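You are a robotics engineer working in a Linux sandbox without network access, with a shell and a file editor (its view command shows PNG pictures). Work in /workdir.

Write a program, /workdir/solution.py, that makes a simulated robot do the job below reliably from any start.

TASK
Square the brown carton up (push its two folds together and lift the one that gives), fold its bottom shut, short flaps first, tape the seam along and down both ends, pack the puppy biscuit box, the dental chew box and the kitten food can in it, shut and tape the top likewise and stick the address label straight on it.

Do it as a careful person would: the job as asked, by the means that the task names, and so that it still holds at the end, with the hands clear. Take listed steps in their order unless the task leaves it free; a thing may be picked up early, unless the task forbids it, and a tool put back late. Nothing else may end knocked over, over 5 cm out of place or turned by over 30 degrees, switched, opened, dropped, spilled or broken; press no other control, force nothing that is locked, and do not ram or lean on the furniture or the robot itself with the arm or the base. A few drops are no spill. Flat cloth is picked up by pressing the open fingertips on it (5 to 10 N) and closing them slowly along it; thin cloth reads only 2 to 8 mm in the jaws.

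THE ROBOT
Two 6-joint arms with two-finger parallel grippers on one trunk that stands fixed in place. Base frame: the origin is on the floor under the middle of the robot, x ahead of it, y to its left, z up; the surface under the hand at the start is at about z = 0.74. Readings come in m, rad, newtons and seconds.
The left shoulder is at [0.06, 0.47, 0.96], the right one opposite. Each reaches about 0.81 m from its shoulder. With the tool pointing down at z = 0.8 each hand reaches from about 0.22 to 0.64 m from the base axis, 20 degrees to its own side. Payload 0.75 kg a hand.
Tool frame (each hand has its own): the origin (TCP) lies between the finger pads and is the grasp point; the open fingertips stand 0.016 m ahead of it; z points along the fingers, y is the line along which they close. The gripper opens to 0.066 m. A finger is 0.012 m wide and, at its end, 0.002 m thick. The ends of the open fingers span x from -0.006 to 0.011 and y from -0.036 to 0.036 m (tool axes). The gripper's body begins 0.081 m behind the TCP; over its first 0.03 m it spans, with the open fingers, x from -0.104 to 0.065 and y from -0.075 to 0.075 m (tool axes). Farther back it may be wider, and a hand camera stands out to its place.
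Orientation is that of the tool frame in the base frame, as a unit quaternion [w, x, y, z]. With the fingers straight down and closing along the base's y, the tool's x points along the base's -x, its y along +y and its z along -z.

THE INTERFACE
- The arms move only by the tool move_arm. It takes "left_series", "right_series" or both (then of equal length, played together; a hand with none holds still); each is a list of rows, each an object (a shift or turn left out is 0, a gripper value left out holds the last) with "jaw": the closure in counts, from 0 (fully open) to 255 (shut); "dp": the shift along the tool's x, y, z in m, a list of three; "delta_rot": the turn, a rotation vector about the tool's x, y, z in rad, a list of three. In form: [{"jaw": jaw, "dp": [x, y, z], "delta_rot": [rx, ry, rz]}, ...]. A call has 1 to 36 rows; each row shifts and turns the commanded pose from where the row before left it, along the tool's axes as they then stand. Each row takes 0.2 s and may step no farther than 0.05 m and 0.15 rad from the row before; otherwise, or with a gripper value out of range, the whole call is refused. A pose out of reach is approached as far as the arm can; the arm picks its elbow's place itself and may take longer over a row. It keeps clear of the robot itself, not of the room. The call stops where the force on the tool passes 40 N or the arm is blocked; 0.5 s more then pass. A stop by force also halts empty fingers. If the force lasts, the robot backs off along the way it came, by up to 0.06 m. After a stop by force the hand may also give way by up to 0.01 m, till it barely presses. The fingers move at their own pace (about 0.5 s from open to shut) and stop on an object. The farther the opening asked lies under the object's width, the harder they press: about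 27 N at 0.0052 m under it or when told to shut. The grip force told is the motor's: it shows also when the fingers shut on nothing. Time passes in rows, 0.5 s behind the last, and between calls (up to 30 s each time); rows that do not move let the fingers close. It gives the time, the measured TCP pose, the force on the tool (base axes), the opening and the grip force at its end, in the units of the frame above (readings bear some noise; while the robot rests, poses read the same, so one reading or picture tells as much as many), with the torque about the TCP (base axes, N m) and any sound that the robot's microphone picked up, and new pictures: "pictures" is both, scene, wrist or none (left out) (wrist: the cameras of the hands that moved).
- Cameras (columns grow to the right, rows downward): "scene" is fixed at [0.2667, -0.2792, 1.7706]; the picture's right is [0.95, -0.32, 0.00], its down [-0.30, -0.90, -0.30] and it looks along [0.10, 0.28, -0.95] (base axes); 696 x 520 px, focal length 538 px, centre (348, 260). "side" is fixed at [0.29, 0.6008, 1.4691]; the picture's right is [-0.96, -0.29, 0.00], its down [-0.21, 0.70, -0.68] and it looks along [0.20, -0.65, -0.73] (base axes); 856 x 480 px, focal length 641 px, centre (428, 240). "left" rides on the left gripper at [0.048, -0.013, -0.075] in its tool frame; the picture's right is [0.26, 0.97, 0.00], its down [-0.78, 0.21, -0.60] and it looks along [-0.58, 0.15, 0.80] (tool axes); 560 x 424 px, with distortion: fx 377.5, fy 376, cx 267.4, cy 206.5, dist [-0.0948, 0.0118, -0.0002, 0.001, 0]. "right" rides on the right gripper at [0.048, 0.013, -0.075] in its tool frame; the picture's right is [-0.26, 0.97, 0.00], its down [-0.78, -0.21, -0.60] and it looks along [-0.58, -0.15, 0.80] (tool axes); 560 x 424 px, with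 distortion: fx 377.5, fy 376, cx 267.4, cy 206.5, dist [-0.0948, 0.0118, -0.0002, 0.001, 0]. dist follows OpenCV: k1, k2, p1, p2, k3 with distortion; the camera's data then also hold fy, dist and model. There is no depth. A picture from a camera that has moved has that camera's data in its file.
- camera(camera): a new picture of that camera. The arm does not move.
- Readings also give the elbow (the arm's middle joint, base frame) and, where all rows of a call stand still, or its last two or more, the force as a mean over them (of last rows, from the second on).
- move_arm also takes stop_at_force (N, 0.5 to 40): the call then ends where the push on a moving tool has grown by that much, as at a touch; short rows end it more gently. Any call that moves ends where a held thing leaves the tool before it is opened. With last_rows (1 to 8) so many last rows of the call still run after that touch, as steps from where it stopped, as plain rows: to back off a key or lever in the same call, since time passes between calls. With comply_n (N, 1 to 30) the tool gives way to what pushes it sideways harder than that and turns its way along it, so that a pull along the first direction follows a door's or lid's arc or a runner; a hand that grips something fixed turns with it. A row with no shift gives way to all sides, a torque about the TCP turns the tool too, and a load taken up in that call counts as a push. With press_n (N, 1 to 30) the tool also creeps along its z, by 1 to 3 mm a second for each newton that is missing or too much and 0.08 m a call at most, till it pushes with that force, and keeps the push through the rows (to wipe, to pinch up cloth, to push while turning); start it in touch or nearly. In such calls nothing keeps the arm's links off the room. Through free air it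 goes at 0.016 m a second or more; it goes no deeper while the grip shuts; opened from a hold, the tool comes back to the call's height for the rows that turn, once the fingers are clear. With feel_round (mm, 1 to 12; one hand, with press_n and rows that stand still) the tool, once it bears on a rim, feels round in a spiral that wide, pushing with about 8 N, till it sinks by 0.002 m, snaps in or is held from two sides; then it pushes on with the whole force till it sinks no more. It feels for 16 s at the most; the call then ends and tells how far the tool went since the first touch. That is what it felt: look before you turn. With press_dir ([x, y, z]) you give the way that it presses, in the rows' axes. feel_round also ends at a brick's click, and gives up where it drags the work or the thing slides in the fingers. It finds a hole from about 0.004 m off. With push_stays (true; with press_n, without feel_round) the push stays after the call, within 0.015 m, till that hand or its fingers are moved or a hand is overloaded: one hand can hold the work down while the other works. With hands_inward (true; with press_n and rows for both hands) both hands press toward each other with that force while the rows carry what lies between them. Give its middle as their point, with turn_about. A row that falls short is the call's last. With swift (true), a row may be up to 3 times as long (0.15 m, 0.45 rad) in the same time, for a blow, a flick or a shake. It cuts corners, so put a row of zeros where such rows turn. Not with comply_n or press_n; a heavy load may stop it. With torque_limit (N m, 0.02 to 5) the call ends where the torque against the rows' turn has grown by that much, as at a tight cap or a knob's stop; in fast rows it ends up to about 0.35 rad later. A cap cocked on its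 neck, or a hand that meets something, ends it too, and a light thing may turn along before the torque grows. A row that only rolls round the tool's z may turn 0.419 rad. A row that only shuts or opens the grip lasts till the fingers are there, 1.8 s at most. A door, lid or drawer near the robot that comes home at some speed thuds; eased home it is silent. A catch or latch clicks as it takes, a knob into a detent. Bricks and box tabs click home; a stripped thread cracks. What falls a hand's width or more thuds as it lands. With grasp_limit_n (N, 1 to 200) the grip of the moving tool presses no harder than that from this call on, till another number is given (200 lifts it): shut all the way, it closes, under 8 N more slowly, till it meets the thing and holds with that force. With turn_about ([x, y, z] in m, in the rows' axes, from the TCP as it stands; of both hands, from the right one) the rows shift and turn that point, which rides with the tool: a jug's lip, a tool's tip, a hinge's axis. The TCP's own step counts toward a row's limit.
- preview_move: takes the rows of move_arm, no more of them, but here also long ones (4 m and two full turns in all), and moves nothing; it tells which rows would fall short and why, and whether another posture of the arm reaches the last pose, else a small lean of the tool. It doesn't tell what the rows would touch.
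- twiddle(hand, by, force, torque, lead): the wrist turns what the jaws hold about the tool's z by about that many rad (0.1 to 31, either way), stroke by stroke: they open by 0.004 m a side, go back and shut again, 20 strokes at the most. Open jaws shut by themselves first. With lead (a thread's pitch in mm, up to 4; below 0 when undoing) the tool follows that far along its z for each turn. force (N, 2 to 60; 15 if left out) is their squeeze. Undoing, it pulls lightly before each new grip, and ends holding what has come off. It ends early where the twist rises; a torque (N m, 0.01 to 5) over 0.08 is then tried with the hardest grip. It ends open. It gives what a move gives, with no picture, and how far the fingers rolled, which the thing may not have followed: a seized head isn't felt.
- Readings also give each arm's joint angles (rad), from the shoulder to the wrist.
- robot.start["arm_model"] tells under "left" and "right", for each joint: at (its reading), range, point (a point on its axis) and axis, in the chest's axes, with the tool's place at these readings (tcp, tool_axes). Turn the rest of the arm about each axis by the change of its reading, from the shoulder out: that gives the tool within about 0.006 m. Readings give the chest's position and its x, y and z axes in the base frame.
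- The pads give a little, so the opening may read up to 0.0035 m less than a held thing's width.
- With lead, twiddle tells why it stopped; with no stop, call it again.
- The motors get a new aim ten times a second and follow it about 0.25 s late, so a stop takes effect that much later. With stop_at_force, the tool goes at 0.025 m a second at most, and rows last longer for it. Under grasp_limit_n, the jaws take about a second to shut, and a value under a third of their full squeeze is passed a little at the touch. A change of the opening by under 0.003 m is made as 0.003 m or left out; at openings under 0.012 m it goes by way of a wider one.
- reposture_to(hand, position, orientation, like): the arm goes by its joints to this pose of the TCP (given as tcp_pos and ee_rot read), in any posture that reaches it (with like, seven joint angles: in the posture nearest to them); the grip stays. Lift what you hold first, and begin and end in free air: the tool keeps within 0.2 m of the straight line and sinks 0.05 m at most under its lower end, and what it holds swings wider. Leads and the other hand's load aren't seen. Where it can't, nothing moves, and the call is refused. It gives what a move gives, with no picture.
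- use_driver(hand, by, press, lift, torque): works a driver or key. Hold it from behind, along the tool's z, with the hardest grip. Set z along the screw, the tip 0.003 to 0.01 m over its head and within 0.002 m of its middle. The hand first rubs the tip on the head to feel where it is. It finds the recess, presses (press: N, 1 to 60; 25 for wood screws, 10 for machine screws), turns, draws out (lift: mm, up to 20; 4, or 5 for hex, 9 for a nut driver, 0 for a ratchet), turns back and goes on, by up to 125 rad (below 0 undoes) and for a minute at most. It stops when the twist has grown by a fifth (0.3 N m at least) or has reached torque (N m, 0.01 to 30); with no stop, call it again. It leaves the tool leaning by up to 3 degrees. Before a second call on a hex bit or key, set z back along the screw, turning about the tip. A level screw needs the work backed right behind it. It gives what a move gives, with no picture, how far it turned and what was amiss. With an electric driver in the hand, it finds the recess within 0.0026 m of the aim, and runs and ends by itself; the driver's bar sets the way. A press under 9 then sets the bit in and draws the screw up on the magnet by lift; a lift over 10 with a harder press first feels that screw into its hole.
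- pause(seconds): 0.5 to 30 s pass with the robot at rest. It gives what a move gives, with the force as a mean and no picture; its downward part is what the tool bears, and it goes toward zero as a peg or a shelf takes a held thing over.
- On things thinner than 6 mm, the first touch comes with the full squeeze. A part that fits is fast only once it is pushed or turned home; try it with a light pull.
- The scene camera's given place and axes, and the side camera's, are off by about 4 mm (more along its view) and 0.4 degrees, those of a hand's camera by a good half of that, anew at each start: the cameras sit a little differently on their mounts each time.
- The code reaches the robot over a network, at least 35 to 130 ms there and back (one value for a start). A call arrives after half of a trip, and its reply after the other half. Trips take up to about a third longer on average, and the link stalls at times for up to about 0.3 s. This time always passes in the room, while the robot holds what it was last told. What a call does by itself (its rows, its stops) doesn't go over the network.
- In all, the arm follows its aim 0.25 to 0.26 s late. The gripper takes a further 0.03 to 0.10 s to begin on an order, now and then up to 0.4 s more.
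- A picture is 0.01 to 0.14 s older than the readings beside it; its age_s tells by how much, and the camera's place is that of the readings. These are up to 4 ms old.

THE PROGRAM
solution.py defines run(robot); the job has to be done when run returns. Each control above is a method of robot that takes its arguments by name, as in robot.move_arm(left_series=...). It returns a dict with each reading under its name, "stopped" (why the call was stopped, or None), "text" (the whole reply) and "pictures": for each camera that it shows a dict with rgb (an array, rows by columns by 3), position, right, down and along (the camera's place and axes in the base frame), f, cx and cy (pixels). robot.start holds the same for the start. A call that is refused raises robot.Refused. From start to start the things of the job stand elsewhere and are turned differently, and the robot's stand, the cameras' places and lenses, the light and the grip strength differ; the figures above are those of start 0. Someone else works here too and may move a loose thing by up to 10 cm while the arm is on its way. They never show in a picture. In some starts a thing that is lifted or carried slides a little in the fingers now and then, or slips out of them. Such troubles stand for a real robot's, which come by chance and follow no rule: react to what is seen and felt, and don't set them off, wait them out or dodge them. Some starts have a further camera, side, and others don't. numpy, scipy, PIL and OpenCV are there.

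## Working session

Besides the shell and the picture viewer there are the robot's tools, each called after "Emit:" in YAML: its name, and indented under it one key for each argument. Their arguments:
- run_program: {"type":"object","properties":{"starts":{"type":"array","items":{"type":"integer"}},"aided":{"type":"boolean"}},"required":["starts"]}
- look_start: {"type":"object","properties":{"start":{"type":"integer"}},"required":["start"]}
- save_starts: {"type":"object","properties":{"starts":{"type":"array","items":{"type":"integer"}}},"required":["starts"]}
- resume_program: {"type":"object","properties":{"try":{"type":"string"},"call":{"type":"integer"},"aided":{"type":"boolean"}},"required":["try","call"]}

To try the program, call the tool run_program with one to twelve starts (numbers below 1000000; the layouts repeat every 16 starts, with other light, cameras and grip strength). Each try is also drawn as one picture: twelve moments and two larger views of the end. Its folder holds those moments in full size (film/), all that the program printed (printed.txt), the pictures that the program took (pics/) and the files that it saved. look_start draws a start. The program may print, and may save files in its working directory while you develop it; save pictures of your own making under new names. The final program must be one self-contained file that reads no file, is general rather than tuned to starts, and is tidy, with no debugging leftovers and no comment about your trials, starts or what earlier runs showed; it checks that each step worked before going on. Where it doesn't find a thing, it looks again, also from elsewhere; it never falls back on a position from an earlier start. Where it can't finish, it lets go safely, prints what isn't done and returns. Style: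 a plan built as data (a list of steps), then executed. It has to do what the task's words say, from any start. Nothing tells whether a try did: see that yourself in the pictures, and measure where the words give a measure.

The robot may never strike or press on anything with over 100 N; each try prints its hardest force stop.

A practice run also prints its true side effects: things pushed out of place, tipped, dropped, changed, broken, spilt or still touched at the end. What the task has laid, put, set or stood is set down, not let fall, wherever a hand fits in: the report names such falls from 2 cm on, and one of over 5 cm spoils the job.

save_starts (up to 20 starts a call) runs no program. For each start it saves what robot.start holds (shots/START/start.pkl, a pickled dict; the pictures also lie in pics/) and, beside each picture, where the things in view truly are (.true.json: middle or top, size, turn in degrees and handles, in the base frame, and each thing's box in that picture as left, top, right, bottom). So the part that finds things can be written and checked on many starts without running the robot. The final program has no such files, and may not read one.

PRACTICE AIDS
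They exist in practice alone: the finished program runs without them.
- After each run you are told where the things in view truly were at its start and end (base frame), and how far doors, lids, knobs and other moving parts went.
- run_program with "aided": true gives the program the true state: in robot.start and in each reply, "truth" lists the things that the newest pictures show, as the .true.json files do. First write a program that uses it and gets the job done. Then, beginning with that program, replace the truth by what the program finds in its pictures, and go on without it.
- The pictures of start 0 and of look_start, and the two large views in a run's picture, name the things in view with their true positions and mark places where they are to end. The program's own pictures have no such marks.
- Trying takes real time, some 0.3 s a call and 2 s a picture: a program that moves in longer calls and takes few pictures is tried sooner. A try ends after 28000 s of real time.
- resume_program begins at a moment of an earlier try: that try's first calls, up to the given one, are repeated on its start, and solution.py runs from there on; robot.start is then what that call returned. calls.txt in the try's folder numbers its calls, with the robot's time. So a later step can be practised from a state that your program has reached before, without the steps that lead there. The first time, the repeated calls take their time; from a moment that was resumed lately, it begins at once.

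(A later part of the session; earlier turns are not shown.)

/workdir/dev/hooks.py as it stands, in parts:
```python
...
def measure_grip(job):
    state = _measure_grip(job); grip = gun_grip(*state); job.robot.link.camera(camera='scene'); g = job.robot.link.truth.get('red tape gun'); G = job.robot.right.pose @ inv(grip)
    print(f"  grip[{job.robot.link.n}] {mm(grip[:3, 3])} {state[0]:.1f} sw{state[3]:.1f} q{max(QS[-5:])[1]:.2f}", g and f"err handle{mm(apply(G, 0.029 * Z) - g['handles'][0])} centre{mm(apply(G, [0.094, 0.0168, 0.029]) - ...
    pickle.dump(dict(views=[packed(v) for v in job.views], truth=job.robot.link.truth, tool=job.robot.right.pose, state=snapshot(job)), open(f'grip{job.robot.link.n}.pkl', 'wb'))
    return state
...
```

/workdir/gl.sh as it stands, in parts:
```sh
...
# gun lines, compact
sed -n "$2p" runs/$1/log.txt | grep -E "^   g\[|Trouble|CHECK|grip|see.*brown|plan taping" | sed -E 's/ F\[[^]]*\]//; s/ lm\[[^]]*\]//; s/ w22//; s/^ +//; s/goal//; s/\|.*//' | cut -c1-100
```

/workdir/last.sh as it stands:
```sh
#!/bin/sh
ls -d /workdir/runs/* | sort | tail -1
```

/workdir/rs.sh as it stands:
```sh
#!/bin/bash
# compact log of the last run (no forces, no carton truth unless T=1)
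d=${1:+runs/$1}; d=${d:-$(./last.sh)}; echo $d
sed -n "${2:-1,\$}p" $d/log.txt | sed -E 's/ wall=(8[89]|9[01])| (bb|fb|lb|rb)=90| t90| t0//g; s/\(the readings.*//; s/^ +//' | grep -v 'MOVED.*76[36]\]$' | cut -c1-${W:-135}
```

```bash
cd /workdir && for d in runs/130_start*; do grep -H -E "^  grip|plan taping" $d/log.txt | sed -E 's/runs.130_start//; s/.log.txt//; s/ +/ /g; s/err handle/h/; s/centre/c/; s/plan taping//' | paste -s -d' ' | sed -E 's/ [0-9]+: / /g; s/ grip/\n   grip/g' | cut -c1-140; done; ./rs.sh 130_start7 72,89
```

```text
1:
   grip[136] [61,2,17] 49.1 sw-0.2 q0.37 h[6,7,0] c[3,7,-1]  0.0 
   grip[396] [62,1,18] 50.5 sw-0.0 q0.40 h[3,5,1] c[1,6,0]  1036.8 last_lead:62 rise:0.09 change:0.03
   grip[432] [66,2,17] 50.0 sw-0.4 q0.40 h[1,6,3] c[-1,7,3]  1015.1 last_lead:62 rise:0.09 change:0.03
   grip[468] [63,2,18] 49.5 sw-0.1 q0.40 h[2,7,2] c[0,7,2]  1020.2 last_lead:62 rise:0.09 change:0.03
10:
   grip[135] [59,2,17] 39.2 sw0.1 q0.38 h[-1,-1,5] c[-3,-1,4]  0.0 
   grip[368] [61,1,16] 39.9 sw0.4 q0.48 h[-1,-1,7] c[-2,0,5]  0.2 last_lead:62 rise:0.09
13:
   grip[136] [54,2,17] 42.8 sw0.4 q0.35 h[-4,-2,1] c[-5,-1,1]  0.0 
   grip[386] [53,1,17] 48.0 sw0.3 q0.40 h[-4,-2,3] c[-5,-2,3]  1.3 last_lead:62 rise:0.09 change:0.03

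15:
   grip[137] [56,2,17] 40.0 sw0.9 q0.45 h[-2,5,4] c[-3,6,2]  0.0 
   grip[381] [51,2,15] 42.4 sw0.6 q0.45 h[-2,6,2] c[-4,7,1]  1.2 last_lead:62 rise:0.09 change:0.03
19:
   grip[155] [34,0,12] 42.5 sw0.6 q0.42 h[-9,-8,0] c[-8,-10,0]  0.0 
20:
   grip[147] [53,3,18] 40.2 sw-0.5 q0.38 h[-2,-2,3] c[-2,-2,2]  0.0 
22:
   grip[205] [56,0,22] 40.3 sw1.4 q0.45 h[7,7,8] c[5,7,7]  0.0 
28:
   grip[179] [61,3,21] 41.4 sw1.1 q0.45 h[0,-5,1] c[-3,-4,-1]  0.0 
5:
   grip[137] [58,-1,16] 48.5 sw0.5 q0.39 h[5,7,0] c[4,7,0]  0.0 
   grip[383] [61,-1,18] 48.8 sw-0.6 q0.39 h[3,8,2] c[2,8,2]  1030.8 last_lead:62 rise:0.09 change:0.03
   grip[419] [63,-1,30] 42.3 sw-0.6 q0.43 h[2,6,2] c[2,6,1]  0.8 last_lead:62 rise:0.09 change:0.03

9:
   grip[141] [51,5,16] 40.4 sw1.0 q0.44 h[0,2,6] c[-1,2,4]  0.0 
runs/130_start7
see[122] brown carton q0.75/1 [374,-140] [-26,90,87,51,87,51] err[-4,1,1] -0.2 | C[336,-218,876] y-26 bb=51 fb=52 lb=89 rb=89 
STEP 5 tape the bottom [122] t=324.4
plan taking_the_gun 0.0 
see[124] tape gun q0.78/1 [422,-540] 14 err[1,-2] 0.3 z0.769
.[125] r[486,-523,788] m[-2,0,2] F[-1,0,1] w46 C[336,-218,876] y-26 bb=51 fb=52 lb=89 rb=89  
.[126] r[486,-523,748] m[1,1,2] F[-5,0,6] w46 C[336,-218,876] y-26 bb=51 fb=52 lb=89 rb=89  
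.[127] r[486,-523,748] m[2,2,2] F[-2,1,4] w22 C[336,-218,876] y-26 bb=51 fb=52 lb=89 rb=89  
.[128] r[486,-523,758] m[0,0,-1] F[2,-1,-9] w22 C[336,-218,876] y-26 bb=51 fb=52 lb=89 rb=89  
.[129] r[486,-523,788] m[1,0,2] F[3,-1,-7] w22 C[336,-218,876] y-26 bb=51 fb=52 lb=89 rb=89  
g[130] goal[269,-296,-81] m[3,1,5] true[425,-204,-53] off[2,1,-2] p0 F[1,0,-6] w22 lm[2,-1,1] 
plan showing_the_gun 0.0 
Trouble, trying to tape the bottom: the tape gun does not hang in the hand as it should.
g[137] goal[121,20,280] m[-3,-4,14] true[114,-21,122] off[0,0,0] p0 F[2,3,-2] w22 lm[-1,1,3] 
g[138] goal[121,20,280] m[-3,-4,14] true[114,-21,122] off[0,0,0] p0 F[4,3,-3] w22 lm[-1,1,3] 
g[139] goal[121,20,330] m[0,-1,2] true[112,-22,160] off[0,0,0] p0 F[-2,-4,-8] w22 lm[0,-1,0] 
plan laying_the_gun_down 0.0 
Could not recover: the right arm finds no free way.
NOT DONE tape the bottom
```

```bash
cd /workdir && wc -l src/* && cat src/g_steps.py
```

```text
   164 src/a_base.py
   359 src/b_arm.py
   182 src/c_eyes.py
   372 src/d_things.py
   299 src/e_job.py
   509 src/f_scripts.py
   305 src/g_steps.py
  2190 total


# ---------------------------------------------------------------- the steps

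SHORT, LONG_ONES = (4, 6), (5, 7)
UPRIGHT = tuple((k, ()) for k in range(3, 8))
GENTLE_GRIP = 12
END_VIEWS = ((0.29, 0.13, 0.17), (0.25, 0.17, 0.2), (0.22, 0.2, 0.17), (0.22, 0.1, 0.26), (0.15, 0.25, 0.25))
LYING = dict(x=(0.44, 0.46, 0.42, 0.40), y=(-0.11, -0.09, -0.13, -0.07, -0.15, -0.04, -0.01), yaw=(90, 85, 95))
ACROSS = dict(x=(0.40, 0.42, 0.38, 0.44, 0.36), y=(-0.15, -0.13, -0.17, -0.11, -0.19, -0.09), yaw=(-90, -80, -100, -70))
ASLANT = dict(x=(0.40, 0.42, 0.38, 0.44, 0.36), y=(-0.14, -0.12, -0.16, -0.1, -0.18, -0.2), yaw=(-25, -32, -18, -40))


def bring(job, places, *writers):
    """Slide the carton to one of some places, unless the scripts can be done well enough where it is."""
    carton = job.carton
    mover, bearable = (dragging, 12) if carton.stance == "lying" else (shifting, 1.5)
    choices = {name: values for writer in writers for name, values in getattr(writer, "func", writer).options.items()}

    def scripts(there, writers, **values):
        return [leg for writer in writers
                for leg in writer(there, **{name: values[name] for name in getattr(writer, "func", writer).options})]

    def write(x, y, yaw, **values):
        there = carton.at(x, y, rad(yaw))
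        return scripts(carton, [functools.partial(mover, goal=there.frame)], **values) + scripts(there, writers, **values)

    best = None
    for _ in range(3):
        here = math.inf
        if min(places["yaw"]) - 10 < deg(carton.state[2]) < max(places["yaw"]) + 10:
            here = job.weigh(functools.partial(scripts, carton, writers), choices, (carton,))[0]
        if here < bearable:
            return
        if best is None:
            best, values = job.weigh(write, {**places, **choices, **mover.options}, (carton,))
        if here < 1.3 * best + bearable:
            return
        goal = spot(values["x"], values["y"], rad(values["yaw"]))
        job.do(mover, carton, goal=goal)
        carton.move_to(goal)
        job.look(carton)


def square_up(job):
    carton, bite = job.carton, next(job.bites)
    if carton.state[3] > rad(130):
        bring(job, LYING, functools.partial(squaring, bite=bite))
    write = job.approach(carton, HANDS, lambda: job.choose(squaring, carton, bite=bite))
    flat, barred = carton.state[3] > rad(174), carton.state[3] > rad(110)
    carton.expect(loose=[(3, (75, 90, 105, 120, 135, 150, 165, 178))])
    job.perform(write()[1:])
    carton.state[:2] -= barred * write.keywords["slide"] * carton.frame[:2, 0]
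    carton.state[3] = rad(125 if flat else 90)
    job.look(carton)


def is_square(job):
    return abs(deg(job.carton.state[3]) - 90) < 7


def tumble(job, writer, stance, turn, **angles):
    """Turn the carton on to another side and see how it has come to stand."""
    carton = job.carton
    write = job.choose(writer, carton)
    try:
        job.perform(write())
    finally:
        carton.doubt()
        carton.stance = stance
        carton.move_to(spot(write.keywords["x"], write.keywords["y"], rad(write.keywords["yaw"] + turn)))
        carton.expect(**angles)
    job.look(carton)


def stand_up(job):
    tumble(job, standing_up, "on flaps", -90, skew=180 - deg(job.carton.state[3]), loose=UPRIGHT)


def turn_over(job):
    tumble(job, turning_over, "on bottom", 0, flaps=(0, 0, 0, 0), loose=UPRIGHT[1:])


def stands(stance):
    return lambda job: job.carton.stance == stance


def fold_short_flaps(job):
    carton = job.carton
    job.things = [thing for thing in job.things if thing not in job.goods or not carton.surrounds(thing.frame[:3, 3])]
    bring(job, ACROSS, folding_short_flaps)
    job.do(folding_short_flaps, carton)
    carton.expect(flaps=(78, 0, 78, 0), skew=90, loose=[(3, ()), (5, ()), (7, ()), *[(k, (0, 30, 55)) for k in SHORT]])
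    job.look(carton)


def short_flaps_lie(job):
    return all(job.carton.state[k] > rad(62) for k in SHORT)


def measure_grip(job):
    """How the gun, which slips round and along as it is lifted, sits in the right hand: see gun_grip."""
    tool, own, views = job.robot.right.pose, job.gun.own, []
    held, middle = Thing(job.gun.name, own, 0), apply(tool @ inv(gun_grip(*GUN_HANGS)), [0.15, 0, 0.029])
    held.shape, held.spread = lambda state: placed(tool @ inv(gun_grip(*state)), own), vec(3, 0.006, 0.003, 1, 0.002)
    for bearing in (180, 140):
        eyes = [middle + far * rz(job.carton.state[2] + rad(bearing + aside)) @ slant(X, Z, up)
                for far in (0.3, 0.26, 0.36) for aside in (0, -12, 12, -24) for up in (20, 32, 8)]
        job.travel(dict(left=job.viewpoint("left", eyes, middle)), dict(left=OPEN))
        views.append(job.eyes.shoot("left"))
    job.views, others = views, [Solid(job.parts())]
    guesses = [vec(lean, along, 0.017, 0, 0) for lean in range(34, 70, 4) for along in np.arange(-0.01, 0.07, 0.01)]
    guesses.sort(key=silhouetting(held, views, guesses[0]), reverse=True)
    state, _, quality = max((refine(held, guess, views, others) for guess in guesses[:5]), key=lambda found: found[1])
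    if quality < 0.3:
        raise Failure("the tape gun does not hang in the hand as it should")
    return state


def fold_long_flaps(job):
    carton = job.carton
    bring(job, ASLANT, folding_long_flaps, holding_shut, functools.partial(taping, gun=job.gun, grip=gun_grip(*GUN_HANGS)))
    job.do(folding_long_flaps, carton)
    carton.expect(flaps=(87, 50, 87, 50), skew=90, loose=[(k, (10, 30)) for k in LONG_ONES])
    job.look(carton)


def long_flaps_lean(job):
    return all(job.carton.state[k] > rad(42) for k in LONG_ONES)


def put_the_gun_back(job):
    gun = job.gun
    job.do(laying_the_gun_down, gun, place=job.gun_place, along=min(job.robot.right.load.grip[0, 3], 0.056))
    gun.move_to(job.gun_place)
    if not job.find(gun, RIGHT):
        job.look(gun, RIGHT)


def tape(job):
    carton, gun, left_at = job.carton, job.gun, job.gun.frame
    write = job.approach(gun, RIGHT, lambda: job.choose(taking_the_gun, gun))
    job.gun_place = gun.frame @ inv(left_at) @ job.gun_place
    job.perform(write()[1:])
    job.do(showing_the_gun, carton, gun)
    job.robot.right.load = Load(gun, grip := gun_grip(*measure_grip(job)))
    job.do(holding_shut, carton)
    carton.expect(flaps=(90, 90, 90, 90), skew=90)
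    job.find(carton, job.eyes.fixed)
    job.do(taping, carton, gun, grip=grip)
    put_the_gun_back(job)
    K = carton.frame
    job.travel({hand: job.viewpoint(hand, [apply(K, [-side * x, side * y, carton.top + z]) for x, y, z in END_VIEWS],
                                    apply(K, [-side * LONG / 2, 0, carton.top - 0.02])) for hand, side in SIDE.items()},
               dict.fromkeys(HANDS, OPEN))
    if not job.find(carton, [*HANDS, *job.eyes.fixed]):
        job.look(carton)


def is_taped(job):
    """Whether the pictures show the tape, which is yellower than the card, all along the seam and on both ends."""
    carton, end = job.carton, LONG / 2 + BOARD
    places = [(x, carton.top, Z) for x in np.linspace(-0.1, 0.1, 5)]
    places += [(side * end, carton.top - 0.025, side * X) for side in (-1, 1)]
    for x, z, face in places:
        line, found = apply(carton.frame, [(x, y, z) for y in (-0.06, 0.06, -0.005, 0.005)]), []
        for view in job.views:
            px = view.project(line)[None]
            if sample(view.clear, px).all() and unit(view.T[:3, 3] - line[2]) @ carton.frame[:3, :3] @ face > 0.25:
                _, green, blue = np.log(sample(cv2.blur(view.rgb, (5, 5)), px)[0] + 8.0).T
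                found.append(min((green - blue)[2:]) - min((green - blue)[:2]))
        if found and max(found) < 0.15:
            return False
    return True


def pack(job, k):
    good, carton = job.goods[k], job.carton
    turns = dict(turn=TURNS[:2] if good.period else TURNS)

    def plan(writer, *things, **how):
        return job.choose(writer, good, *things, **how)

    def handle(hand, writer, *things, **how):
        """Where the hand has no room to take it, it is first slid out."""
        if job.weigh(functools.partial(writer, good, *things), {**writer.options, **how["choices"]}, (good, *things))[0] > 8:
            write = job.approach(good, (hand,), lambda: plan(nudging, hand=hand))
            job.perform(write()[1:])
            good.state[:2] += write.keywords["far"] * rz(rad(write.keywords["heading"]))[:2, 0]
            job.look(good, (hand,), far=0.3)
        write = job.approach(good, (hand,), lambda: plan(writer, *things, **how))
        job.perform(write()[1:])
        return write.keywords

    job.robot.grip_limit = GENTLE_GRIP
    job.look(good, LEFT, far=0.3)
    if is_packed(job, k):
        return
    if solve("right", good.frame @ good_grip(good, 0, 0) @ pose(-0.06 * Z))[0][2] < 0.7:
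        place = handle("left", passing_over, choices=turns)
        good.move_to(spot(place["x"], place["y"], rad(place["yaw"])))
        job.watch(good.frame[:3, 3] + 0.15 * Y, LEFT)
    choices = dict(turns, slot=(good.slot,))
    if any(other is not good and is_packed(job, n) and np.linalg.norm(apply(carton.frame, [*other.slot, 0])[:2]
           - other.state[:2]) > 0.025 for n, other in enumerate(job.goods)):
        choices = turns
    slot = handle("right", packing, carton, room=0.02, choices=choices)["slot"]
    job.robot.grip_limit = FULL_GRIP
    good.lift = 2 * BOARD
    good.move_to(carton.frame @ pose([*slot, 0]))
    job.look(good, RIGHT, far=0.33, steep=80)
    job.look(carton)


def is_packed(job, k):
    return job.carton.surrounds(job.goods[k].frame[:3, 3])


def take_label(job):
    carton, label = job.carton, job.label
    job.robot.left.load = Load()
    job.look(label, LEFT, far=0.25, steep=65)
    write = job.approach(label, LEFT, lambda: job.choose(labelling, label, carton))
    job.laying = write()[-3:]
    job.perform(write()[1:-2])


def label_is_off(job):
    """Whether the hand has gone off with the label, and the feeder shows none."""
    points = skin(job.label.parts[:1], 0.01)[None]
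    views = [job.eyes.shoot(camera) for camera in job.eyes.fixed]
    return bool(job.robot.left.load.thing) and showing(views, "white", points)[0] < 0.2


def stick_label(job):
    carton = job.carton
    job.stuck = None
    if job.robot.left.opening == SHUT:
        job.perform(job.laying)
    job.do(smoothing, carton)
    job.look(carton)
    stuck = Thing(job.label.name, job.label.own[:1], math.pi)
    stuck.state, stuck.lift = vec(0, 0, 0), carton.top - FEEDER_HEIGHT
    stuck.move_to(carton.frame @ pose(LABEL_LANE * Y))
    job.look(stuck, far=0.3, steep=70)
    job.stuck = inv(carton.frame) @ stuck.frame


def label_is_straight(job):
    return job.stuck is not None and abs(job.stuck[1, 0]) < 0.1 and abs(job.stuck[1, 3]) < WIDE / 2 - 0.025


Step = namedtuple("Step", "what act done tries")
SHUTTING = [Step("fold the short flaps of the {}", fold_short_flaps, short_flaps_lie, 3),
            Step("fold the long flaps of the {}", fold_long_flaps, long_flaps_lean, 3),
            Step("tape the {}", tape, is_taped, 3)]
PLAN = [Step("find the things", Job.survey, lambda job: all(thing.parts for thing in job.things), 1),
        Step("square the carton up", square_up, is_square, 8),
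        Step("stand the carton up", stand_up, stands("on flaps"), 2),
        *[step._replace(what=step.what.format("bottom")) for step in SHUTTING],
        Step("turn the carton over", turn_over, stands("on bottom"), 2),
        *[Step(f"pack the {name}", functools.partial(pack, k=k), functools.partial(is_packed, k=k), 4)
          for k, name in enumerate(("puppy biscuit box", "dental chew box", "kitten food can"))],
        *[step._replace(what=step.what.format("top")) for step in SHUTTING],
        Step("take the address label", take_label, label_is_off, 3),
        Step("stick the label on", stick_label, label_is_straight, 3)]


def recover(job):
    """Get clear, put back what the hands carry and see where the carton is."""
    job.back_off()
    for hand, arm in job.robot.arm.items():
        thing = arm.load.thing
        if thing is job.gun:
            put_the_gun_back(job)
        elif thing in job.goods:
            job.perform(standing_on_table(thing, hand, arm.load.grip, thing.frame))
    job.robot.grip_limit = FULL_GRIP
    job.look(job.carton)


def carry_out(job, step):
    """Do a step until it shows as done. Returns whether it does."""
    for _ in range(step.tries):
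        try:
            step.act(job)
        except Failure as failure:
            print(f"Trouble, trying to {step.what}: {failure}.")
            try:
                recover(job)
            except Failure as failure:
                print(f"Could not recover: {failure}.")
                return False
        if step.done(job):
            return True
    return False


def run(robot):
    job = Job(robot)
    for k, step in enumerate(PLAN):
        if not carry_out(job, step):
            print("Not done: " + "; ".join(rest.what for rest in PLAN[k:]) + ".")
            return
    print("The carton is packed, taped and labelled.")
```

```bash
cd /workdir && cat src/e_job.py
```

```text
# ---------------------------------------------------------------- looking, weighing up and moving

UNWORKABLE, LIKING, MOST_LAG = 1000, 0.03, 0.066
UNSURVEYED = [block((0.175, 1.2), (-1, 1), (0.7, 0.88)), block((0.64, 1.2), (-1, 1), (0.7, 1.2))]
SURVEY = [  # for the left and the right camera: where it is, where it looks and its roll
    (((0.33, 0.20, 1.12), (0.42, 0.15, 0.76), 0), ((0.35, -0.45, 1.12), (0.47, -0.48, 0.76), 0)),
    (((0.45, 0.30, 1.10), (0.40, 0.05, 0.76), 90), ((0.48, -0.40, 1.10), (0.42, -0.15, 0.76), -90)),
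    (((0.28, 0.35, 1.05), (0.58, 0.10, 0.80), 0), ((0.28, -0.13, 1.08), (0.55, 0.05, 0.78), 0)),
    (((0.25, 0.05, 1.10), (0.48, -0.15, 0.76), -45), ((0.30, -0.38, 1.10), (0.70, -0.15, 0.85), 60)),
    (((0.30, 0.08, 1.15), (0.70, 0.00, 0.85), 45), ((0.25, -0.28, 1.15), (0.45, -0.22, 0.76), -45)),
    (((0.48, 0.14, 1.12), (0.35, 0.08, 0.76), -90), ((0.42, -0.22, 1.12), (0.47, -0.48, 0.76), 90)),
    (((0.42, 0.22, 1.20), (0.48, -0.15, 0.76), 0), ((0.48, -0.22, 1.12), (0.35, -0.22, 0.76), 150)),
    (((0.22, 0.25, 1.15), (0.45, -0.05, 0.78), 0), ((0.24, -0.48, 1.15), (0.48, -0.12, 0.78), 0))]


def options(**values):
    """Lists the values, best first, that may be chosen for the arguments of a function that writes a script.

    A script is a list of legs (see lay_out), which may also have these entries:
    travel: get there by any free way; load: what the hands carry from now on; sweep: points of a thing that is moved;
    feel: hands that correct their offset after the leg; bear: the same, along the push alone;
    listen: forget what was heard before; unless: a test, and scripts that are tried in turn while it fails;
    may_stop: go on after a stop; check: called after the leg;
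    otherwise: the legs that back out where the check fails; shun: parts of a handled thing that are not to be touched.
    """
    def mark(write):
        write.options = values
        return write
    return mark


def motion(leg):
    return {key: leg[key] for key in ("left", "right", "push", "jaws", "speed", "turn", "dwell") if key in leg}


def burden(margins):
    """What margins cost: nothing from 1 up, and under 0 they cannot be worked with."""
    return sum(UNWORKABLE * (1 - 0.3 * m) if m < 0 else (1 - m) ** 4 for m in margins if m < 1)


def room_between(joints, openings, carried=()):
    """How near the left arm comes to the right one and to the parts that this carries."""
    right = Solid([*arm_parts("right", joints["right"], openings["right"]), *carried])
    return right.distances(np.vstack(arm_skin("left", joints["left"], openings["left"]))).min()


class Job:
    """The robot with all that it knows of the table."""

    def __init__(self, link):
        self.robot = Robot(link)
        self.eyes = Eyes(self.robot)
        self.carton, self.gun, self.label = Carton(), gun(), label()
        self.goods = [Good("puppy biscuit box", (0.105, 0.052, 0.038), "orange+white", (0.0, -0.05)),
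                      Good("dental chew box", (0.08, 0.045, 0.032), "green+white", (0.036, 0.05)),
                      Good("kitten food can", (0.056, 0.056, 0.038), "purple+white", (-0.043, 0.05))]
        self.things = [self.carton, self.gun, self.label] + self.goods
        self.furniture, self.ground, self.views = STAND, UNSURVEYED, []
        self.edge = self.gun_place = self.laying = self.stuck = None
        self.bites = itertools.cycle((0.008, 0.0065, 0.0095, 0.005))

    def parts(self, *but):
        """The parts of the things on the table."""
        but += tuple(arm.load.thing for arm in self.robot.arm.values())
        return [part for thing in self.things if thing not in but for guess in [thing] + thing.doubts
                for part in guess.parts]

    def travel(self, goals, jaws=None):
        self.robot.travel(self.furniture + self.ground + self.parts(), goals, jaws)

    def viewpoint(self, hand, eyes, target, roll=None):
        """A tool pose that shows a target from the first of some places that it can, at a roll or with little ado."""
        arm, solid = self.robot.arm[hand], Solid(self.furniture + self.ground + self.parts())
        for eye in eyes:
            poses = self.eyes.poses(hand, np.asarray(eye), np.asarray(target))
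            found = [(np.abs(q - arm.q).max() if roll is None else abs(wrap(15 * k - roll, 360)), k, q)
                     for k, (q, slack) in enumerate(solve(hand, T) for T in poses) if slack > 0.15]
            for _, k, q in sorted(found):
                if solid.distances(np.vstack(arm_skin(hand, q, OPEN))).min() > 0.02:
                    return poses[k]
        raise Failure(f"the {hand} hand finds no place to look from")

    def watch(self, target, hands=HANDS, far=0.36, swing=0, steep=52):
        """Turn the hands' cameras on a point, each from its own side or swung round from there."""
        goals = {}
        for hand in hands:
            x, y, _ = SHOULDER[hand] - target
            goals[hand] = self.viewpoint(hand, [
                target + far * more * rz(math.atan2(y, x) - SIDE[hand] * rad(round_)) @ slant(X, Z, steep + up)
                for more in (1, 1.3, 1.7) for round_ in (swing, swing / 2, 20, 0) for up in (0, 12, -12)], target)
        self.travel(goals, {hand: OPEN for hand in hands if not self.robot.arm[hand].load.thing})

    def find(self, thing, cameras, **search):
        """Take pictures and find a thing in them. Returns whether it was found."""
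        self.views = [self.eyes.shoot(camera) for camera in cameras]
        return locate(thing, self.views, self.parts(thing), **search)

    def look(self, thing, hands=HANDS, **how):
        """Find a thing anew; where it does not show, look again from elsewhere."""
        target = skin(thing.parts, 0.05).mean(0)
        for elsewhere in ({}, dict(swing=45, far=0.45), dict(swing=-30, steep=70, far=0.45)):
            self.watch(target, hands, **{**how, **elsewhere})
            if self.find(thing, [*hands, *self.eyes.fixed], reach=(0.2, 0.2) if elsewhere else (0.12, 0.12)):
                return
        raise Failure(f"the {thing.name} is not to be seen")

    def searches(self):
        """For each thing in turn: the state round which it is looked for, how far off and how far turned."""
        yield self.carton, (0.43, -0.1, rad(90), rad(178), 0, 0, 0, 0), (0.17, 0.22), 0.6
        yield self.gun, (0.38, -0.45, 0), (0.17, 0.22), 0.8
        yield self.label, (0.55, 0.12, 0), (0.14, 0.22), 0.6
        for good in self.goods:
            yield good, (0.42, self.label.state[1] - 0.01, 0), (0.2, 0.2), 4

    def survey(self):
        """Take pictures from all round, calibrate the arms by them and find the table and the things."""
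        for hand in HANDS:
            self.robot.anchor(hand)
        views = []
        for pair in SURVEY:
            self.travel({hand: self.viewpoint(hand, [eye], target, roll)
                         for hand, (eye, target, roll) in zip(HANDS, pair)})
            views += [self.eyes.shoot(hand) for hand in HANDS]
        views += [self.eyes.shoot(camera) for camera in self.eyes.fixed]
        self.eyes.calibrate(views)
        self.edge = table_edge(views)
        for thing, near, reach, turn in self.searches():
            if not locate(thing, views, self.parts(thing), vec(*near), reach, turn):
                thing.state = vec(*near)
                self.look(thing)
        self.gun_place = self.gun.frame
        self.furnish()

    def furnish(self):
        """Keep off the cards at the back of the table and what stands about to the left."""
        self.furniture = STAND + [block((self.edge + 0.44, 1.2), (-1, 1), (0.7, 1.05))]
        self.ground = [block((self.edge, 1.2), (-1, 1), (0.6, TABLE)),
                       block((self.edge, 1.2), (self.label.state[1] + 0.09, 1), (0.6, TABLE + 0.085))]

    def strain(self, script, touched, room, enough):
        """How near a script takes the arms to their limits, to things and to each other. Stops counting at enough."""
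        halos = [part for thing in self.things if thing not in touched for part in placed(thing.frame, thing.halo)]
        solid, arms = Solid(self.furniture + halos + self.parts(*touched)), self.robot.arm
        stations = {hand: [(arm.goal, arm.push, arm.opening)] for hand, arm in arms.items()}
        joints, loads, cost = {h: a.q for h, a in arms.items()}, {h: a.load for h, a in arms.items()}, 0
        pushes = {hand: arm.push for hand, arm in arms.items()}

        def led(hand):
            return joints[hand] + (give(hand, joints[hand], loads[hand], pushes[hand]) if pushes[hand].any() else 0)

        for leg in script:
            loads.update(leg.get("load", {}))
            pushes.update(leg.get("push", {}))
            if "sweep" in leg:
                resting = np.append(leg["sweep"][leg["sweep"][:, 2] < TABLE + 0.01, 0], 1)
                cost += 3 * burden([(solid.distances(leg["sweep"]).min() + 0.003) / room,
                                    (np.percentile(resting, 15) - self.edge + 0.01) / 0.03])
            hands = [hand for hand in HANDS if hand in leg]
            stations = {hand: way[-1:] for hand, way in stations.items()}
            coarse = 99 if "travel" in leg else 1
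            lay_out(stations, **{**motion(leg), "push": None, "dwell": 0, "speed": 0.05 * coarse, "turn": 0.3 * coarse})
            for k in range(1, len(stations["left"]) if hands else 0):
                margins = []
                for hand in hands:
                    T, _, opening = stations[hand][k]
                    last, (joints[hand], slack) = joints[hand], solve(hand, T)
                    tips, body = arm_skin(hand, joints[hand], opening)
                    margins += [slack / 0.25, (1.6 * coarse - np.abs(joints[hand] - last).max()) / 0.8,
                                (solid.distances(np.vstack([tips, apply(T, loads[hand].skin)])).min() + 0.008) / room,
                                (min(solid.distances(body).min(), body[:, 2].min() - TABLE) + 0.003) / room]
                    if "shun" in leg:
                        margins.append((Solid(leg["shun"]).distances(np.vstack([tips, body])).min() + 0.003) / room)
                openings = {hand: way[k][2] for hand, way in stations.items()}
                between_arms = room_between(joints, openings, placed(stations["right"][k][0], loads["right"].parts))
                margins.append((between_arms + 0.005) / 0.025)
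                if between_arms < 0.08:
                    margins.append((room_between({hand: led(hand) for hand in HANDS}, openings) - 0.006) / 0.022)
                cost += burden(margins)
                if cost >= enough:
                    return cost
            for hand in leg.get("push", ()):
                commanded, (first, *_), (last, *_) = forward(hand, led(hand))[0], stations[hand][0], stations[hand][-1]
                lagging = gap(commanded, last)[0] * (gap(first, last)[0] > 0.005)
                cost += burden([(Solid(STAND).distances(arm_skin(hand, led(hand), OPEN)[1]).min() - 0.012) / 0.012,
                                solve(hand, commanded)[1] / 0.1, (MOST_LAG - lagging) / 0.015])
        return cost

    def weigh(self, write, choices, touched, room=0.025):
        """Choose among values for a script's arguments: one at a time and, if that is not enough, several at random.

        Returns the cost and the values.
        """
        counts, costs, random = [len(some) for some in choices.values()], {}, np.random.default_rng(0)

        def values(picks):
            return {name: choices[name][k] for name, k in zip(choices, picks)}

        def better(best, picks):
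            liking, bar = LIKING * sum(picks), costs.get(best, math.inf)
            if picks not in costs and liking < bar:
                costs[picks] = liking + self.strain(write(**values(picks)), touched, room, bar - liking)
            return picks if costs.get(picks, math.inf) < bar - 1e-9 else best

        best, start, leaps = better(None, (0,) * len(counts)), None, 0
        while start != best:
            start = best
            for n, count in enumerate(counts):
                for k in range(count):
                    best = better(best, best[:n] + (k,) + best[n + 1:])
            while start == best and leaps < min(60 * costs[best] - 30, 300):
                leaps += 1
                changed = random.random(len(counts)) < 3 / (len(counts) + 2)
                best = better(best, tuple(np.where(changed, random.integers(counts), best).tolist()))
        return costs[best], values(best)

    def choose(self, write, *things, touched=None, room=0.025, choices=None, **given):
        """The easiest way to do something with things: a function that writes its script for where they then are."""
        fixed = functools.partial(write, *things, **given)
        cost, values = self.weigh(fixed, {**write.options, **(choices or {})}, touched or things, room)
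        if cost >= UNWORKABLE:
            raise Failure(f"the arms have no room for {write.__name__.replace('_', ' ')}")
        return functools.partial(fixed, **values)

    def approach(self, thing, hands, plan):
        """Hover over a thing, with the first leg of a planned script, until a close look shows it where it is expected.

        Returns the function that writes the script.
        """
        for _ in range(4):
            write, expected = plan(), thing.frame
            self.perform(write()[:1])
            if not self.find(thing, hands):
                self.look(thing, hands)
            elif gap(expected, thing.frame)[0] < 0.02 and gap(expected, thing.frame)[1] < 0.15:
                return write
        raise Failure(f"the {thing.name} is never where it was seen")

    def perform(self, script):
        robot, pending = self.robot, []

        def flush():
            if pending:
                robot.move(*pending)
                pending.clear()

        for leg in script:
            if leg.keys() & {"load", "travel", "may_stop", "listen"}:
                flush()
            if "listen" in leg:
                robot.heard = ""
            for hand, load in leg.get("load", {}).items():
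                robot.arm[hand].load = load
            if "travel" in leg:
                self.travel({hand: leg[hand] for hand in HANDS if hand in leg}, leg.get("jaws"))
            elif motion(leg) and not ("may_stop" in leg and robot.move(motion(leg), may_stop=True)):
                pending.append(motion(leg))
            if leg.keys() & {"feel", "bear", "check", "unless"}:
                flush()
            test, *remedies = leg.get("unless", [None])
            while remedies and not test(robot):
                self.perform(remedies.pop(0))
            for hand in leg.get("bear", ()):
                robot.arm[hand].feel(steering=0)
            for hand in leg.get("feel", ()):
                robot.arm[hand].feel()
            try:
                leg.get("check", bool)(robot)
            except Failure:
                self.perform(leg.get("otherwise", []))
                raise
        flush()

    def back_off(self):
        """Stop pushing, let go of what is pinched, and draw the hands back and up till they are clear."""
        robot, ways = self.robot, {}
        for arm in robot.arm.values():
            arm.stay()
        robot.move(dict(dwell=5), may_stop=True)
        for hand, arm in robot.arm.items():
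            if arm.load.mass and arm.width < 0.012:
                T = arm.pose @ inv(arm.load.grip)
                arm.load.thing.fall(T, 2 * BOARD * self.carton.surrounds(T[:3, 3]))
                arm.load = Load()
            if not arm.load.thing and arm.opening < arm.width - 0.002:
                arm.opening = min(OPEN, arm.width + 0.014)
            ways[hand], solid = [arm.goal], Solid(self.ground + self.parts())
            level = abs(arm.goal[2, 2]) < 0.8 and not arm.load.thing
            for k, shift in enumerate([-0.01 * arm.goal[:3, 2]] * (3 * level) + [0.01 * Z] * 22):
                T = shifted(ways[hand][-1], shift)
                q, slack = solve(hand, T)
                if slack > 0.1 and (k < 5 or solid.distances(arm.skin(q)).min() < 0.04):
                    ways[hand].append(T)
        robot.move(dict(dwell=3), may_stop=True)
        robot.move(ways, may_stop=True)

    def do(self, write, *things, **how):
        self.perform(self.choose(write, *things, **how)())
```

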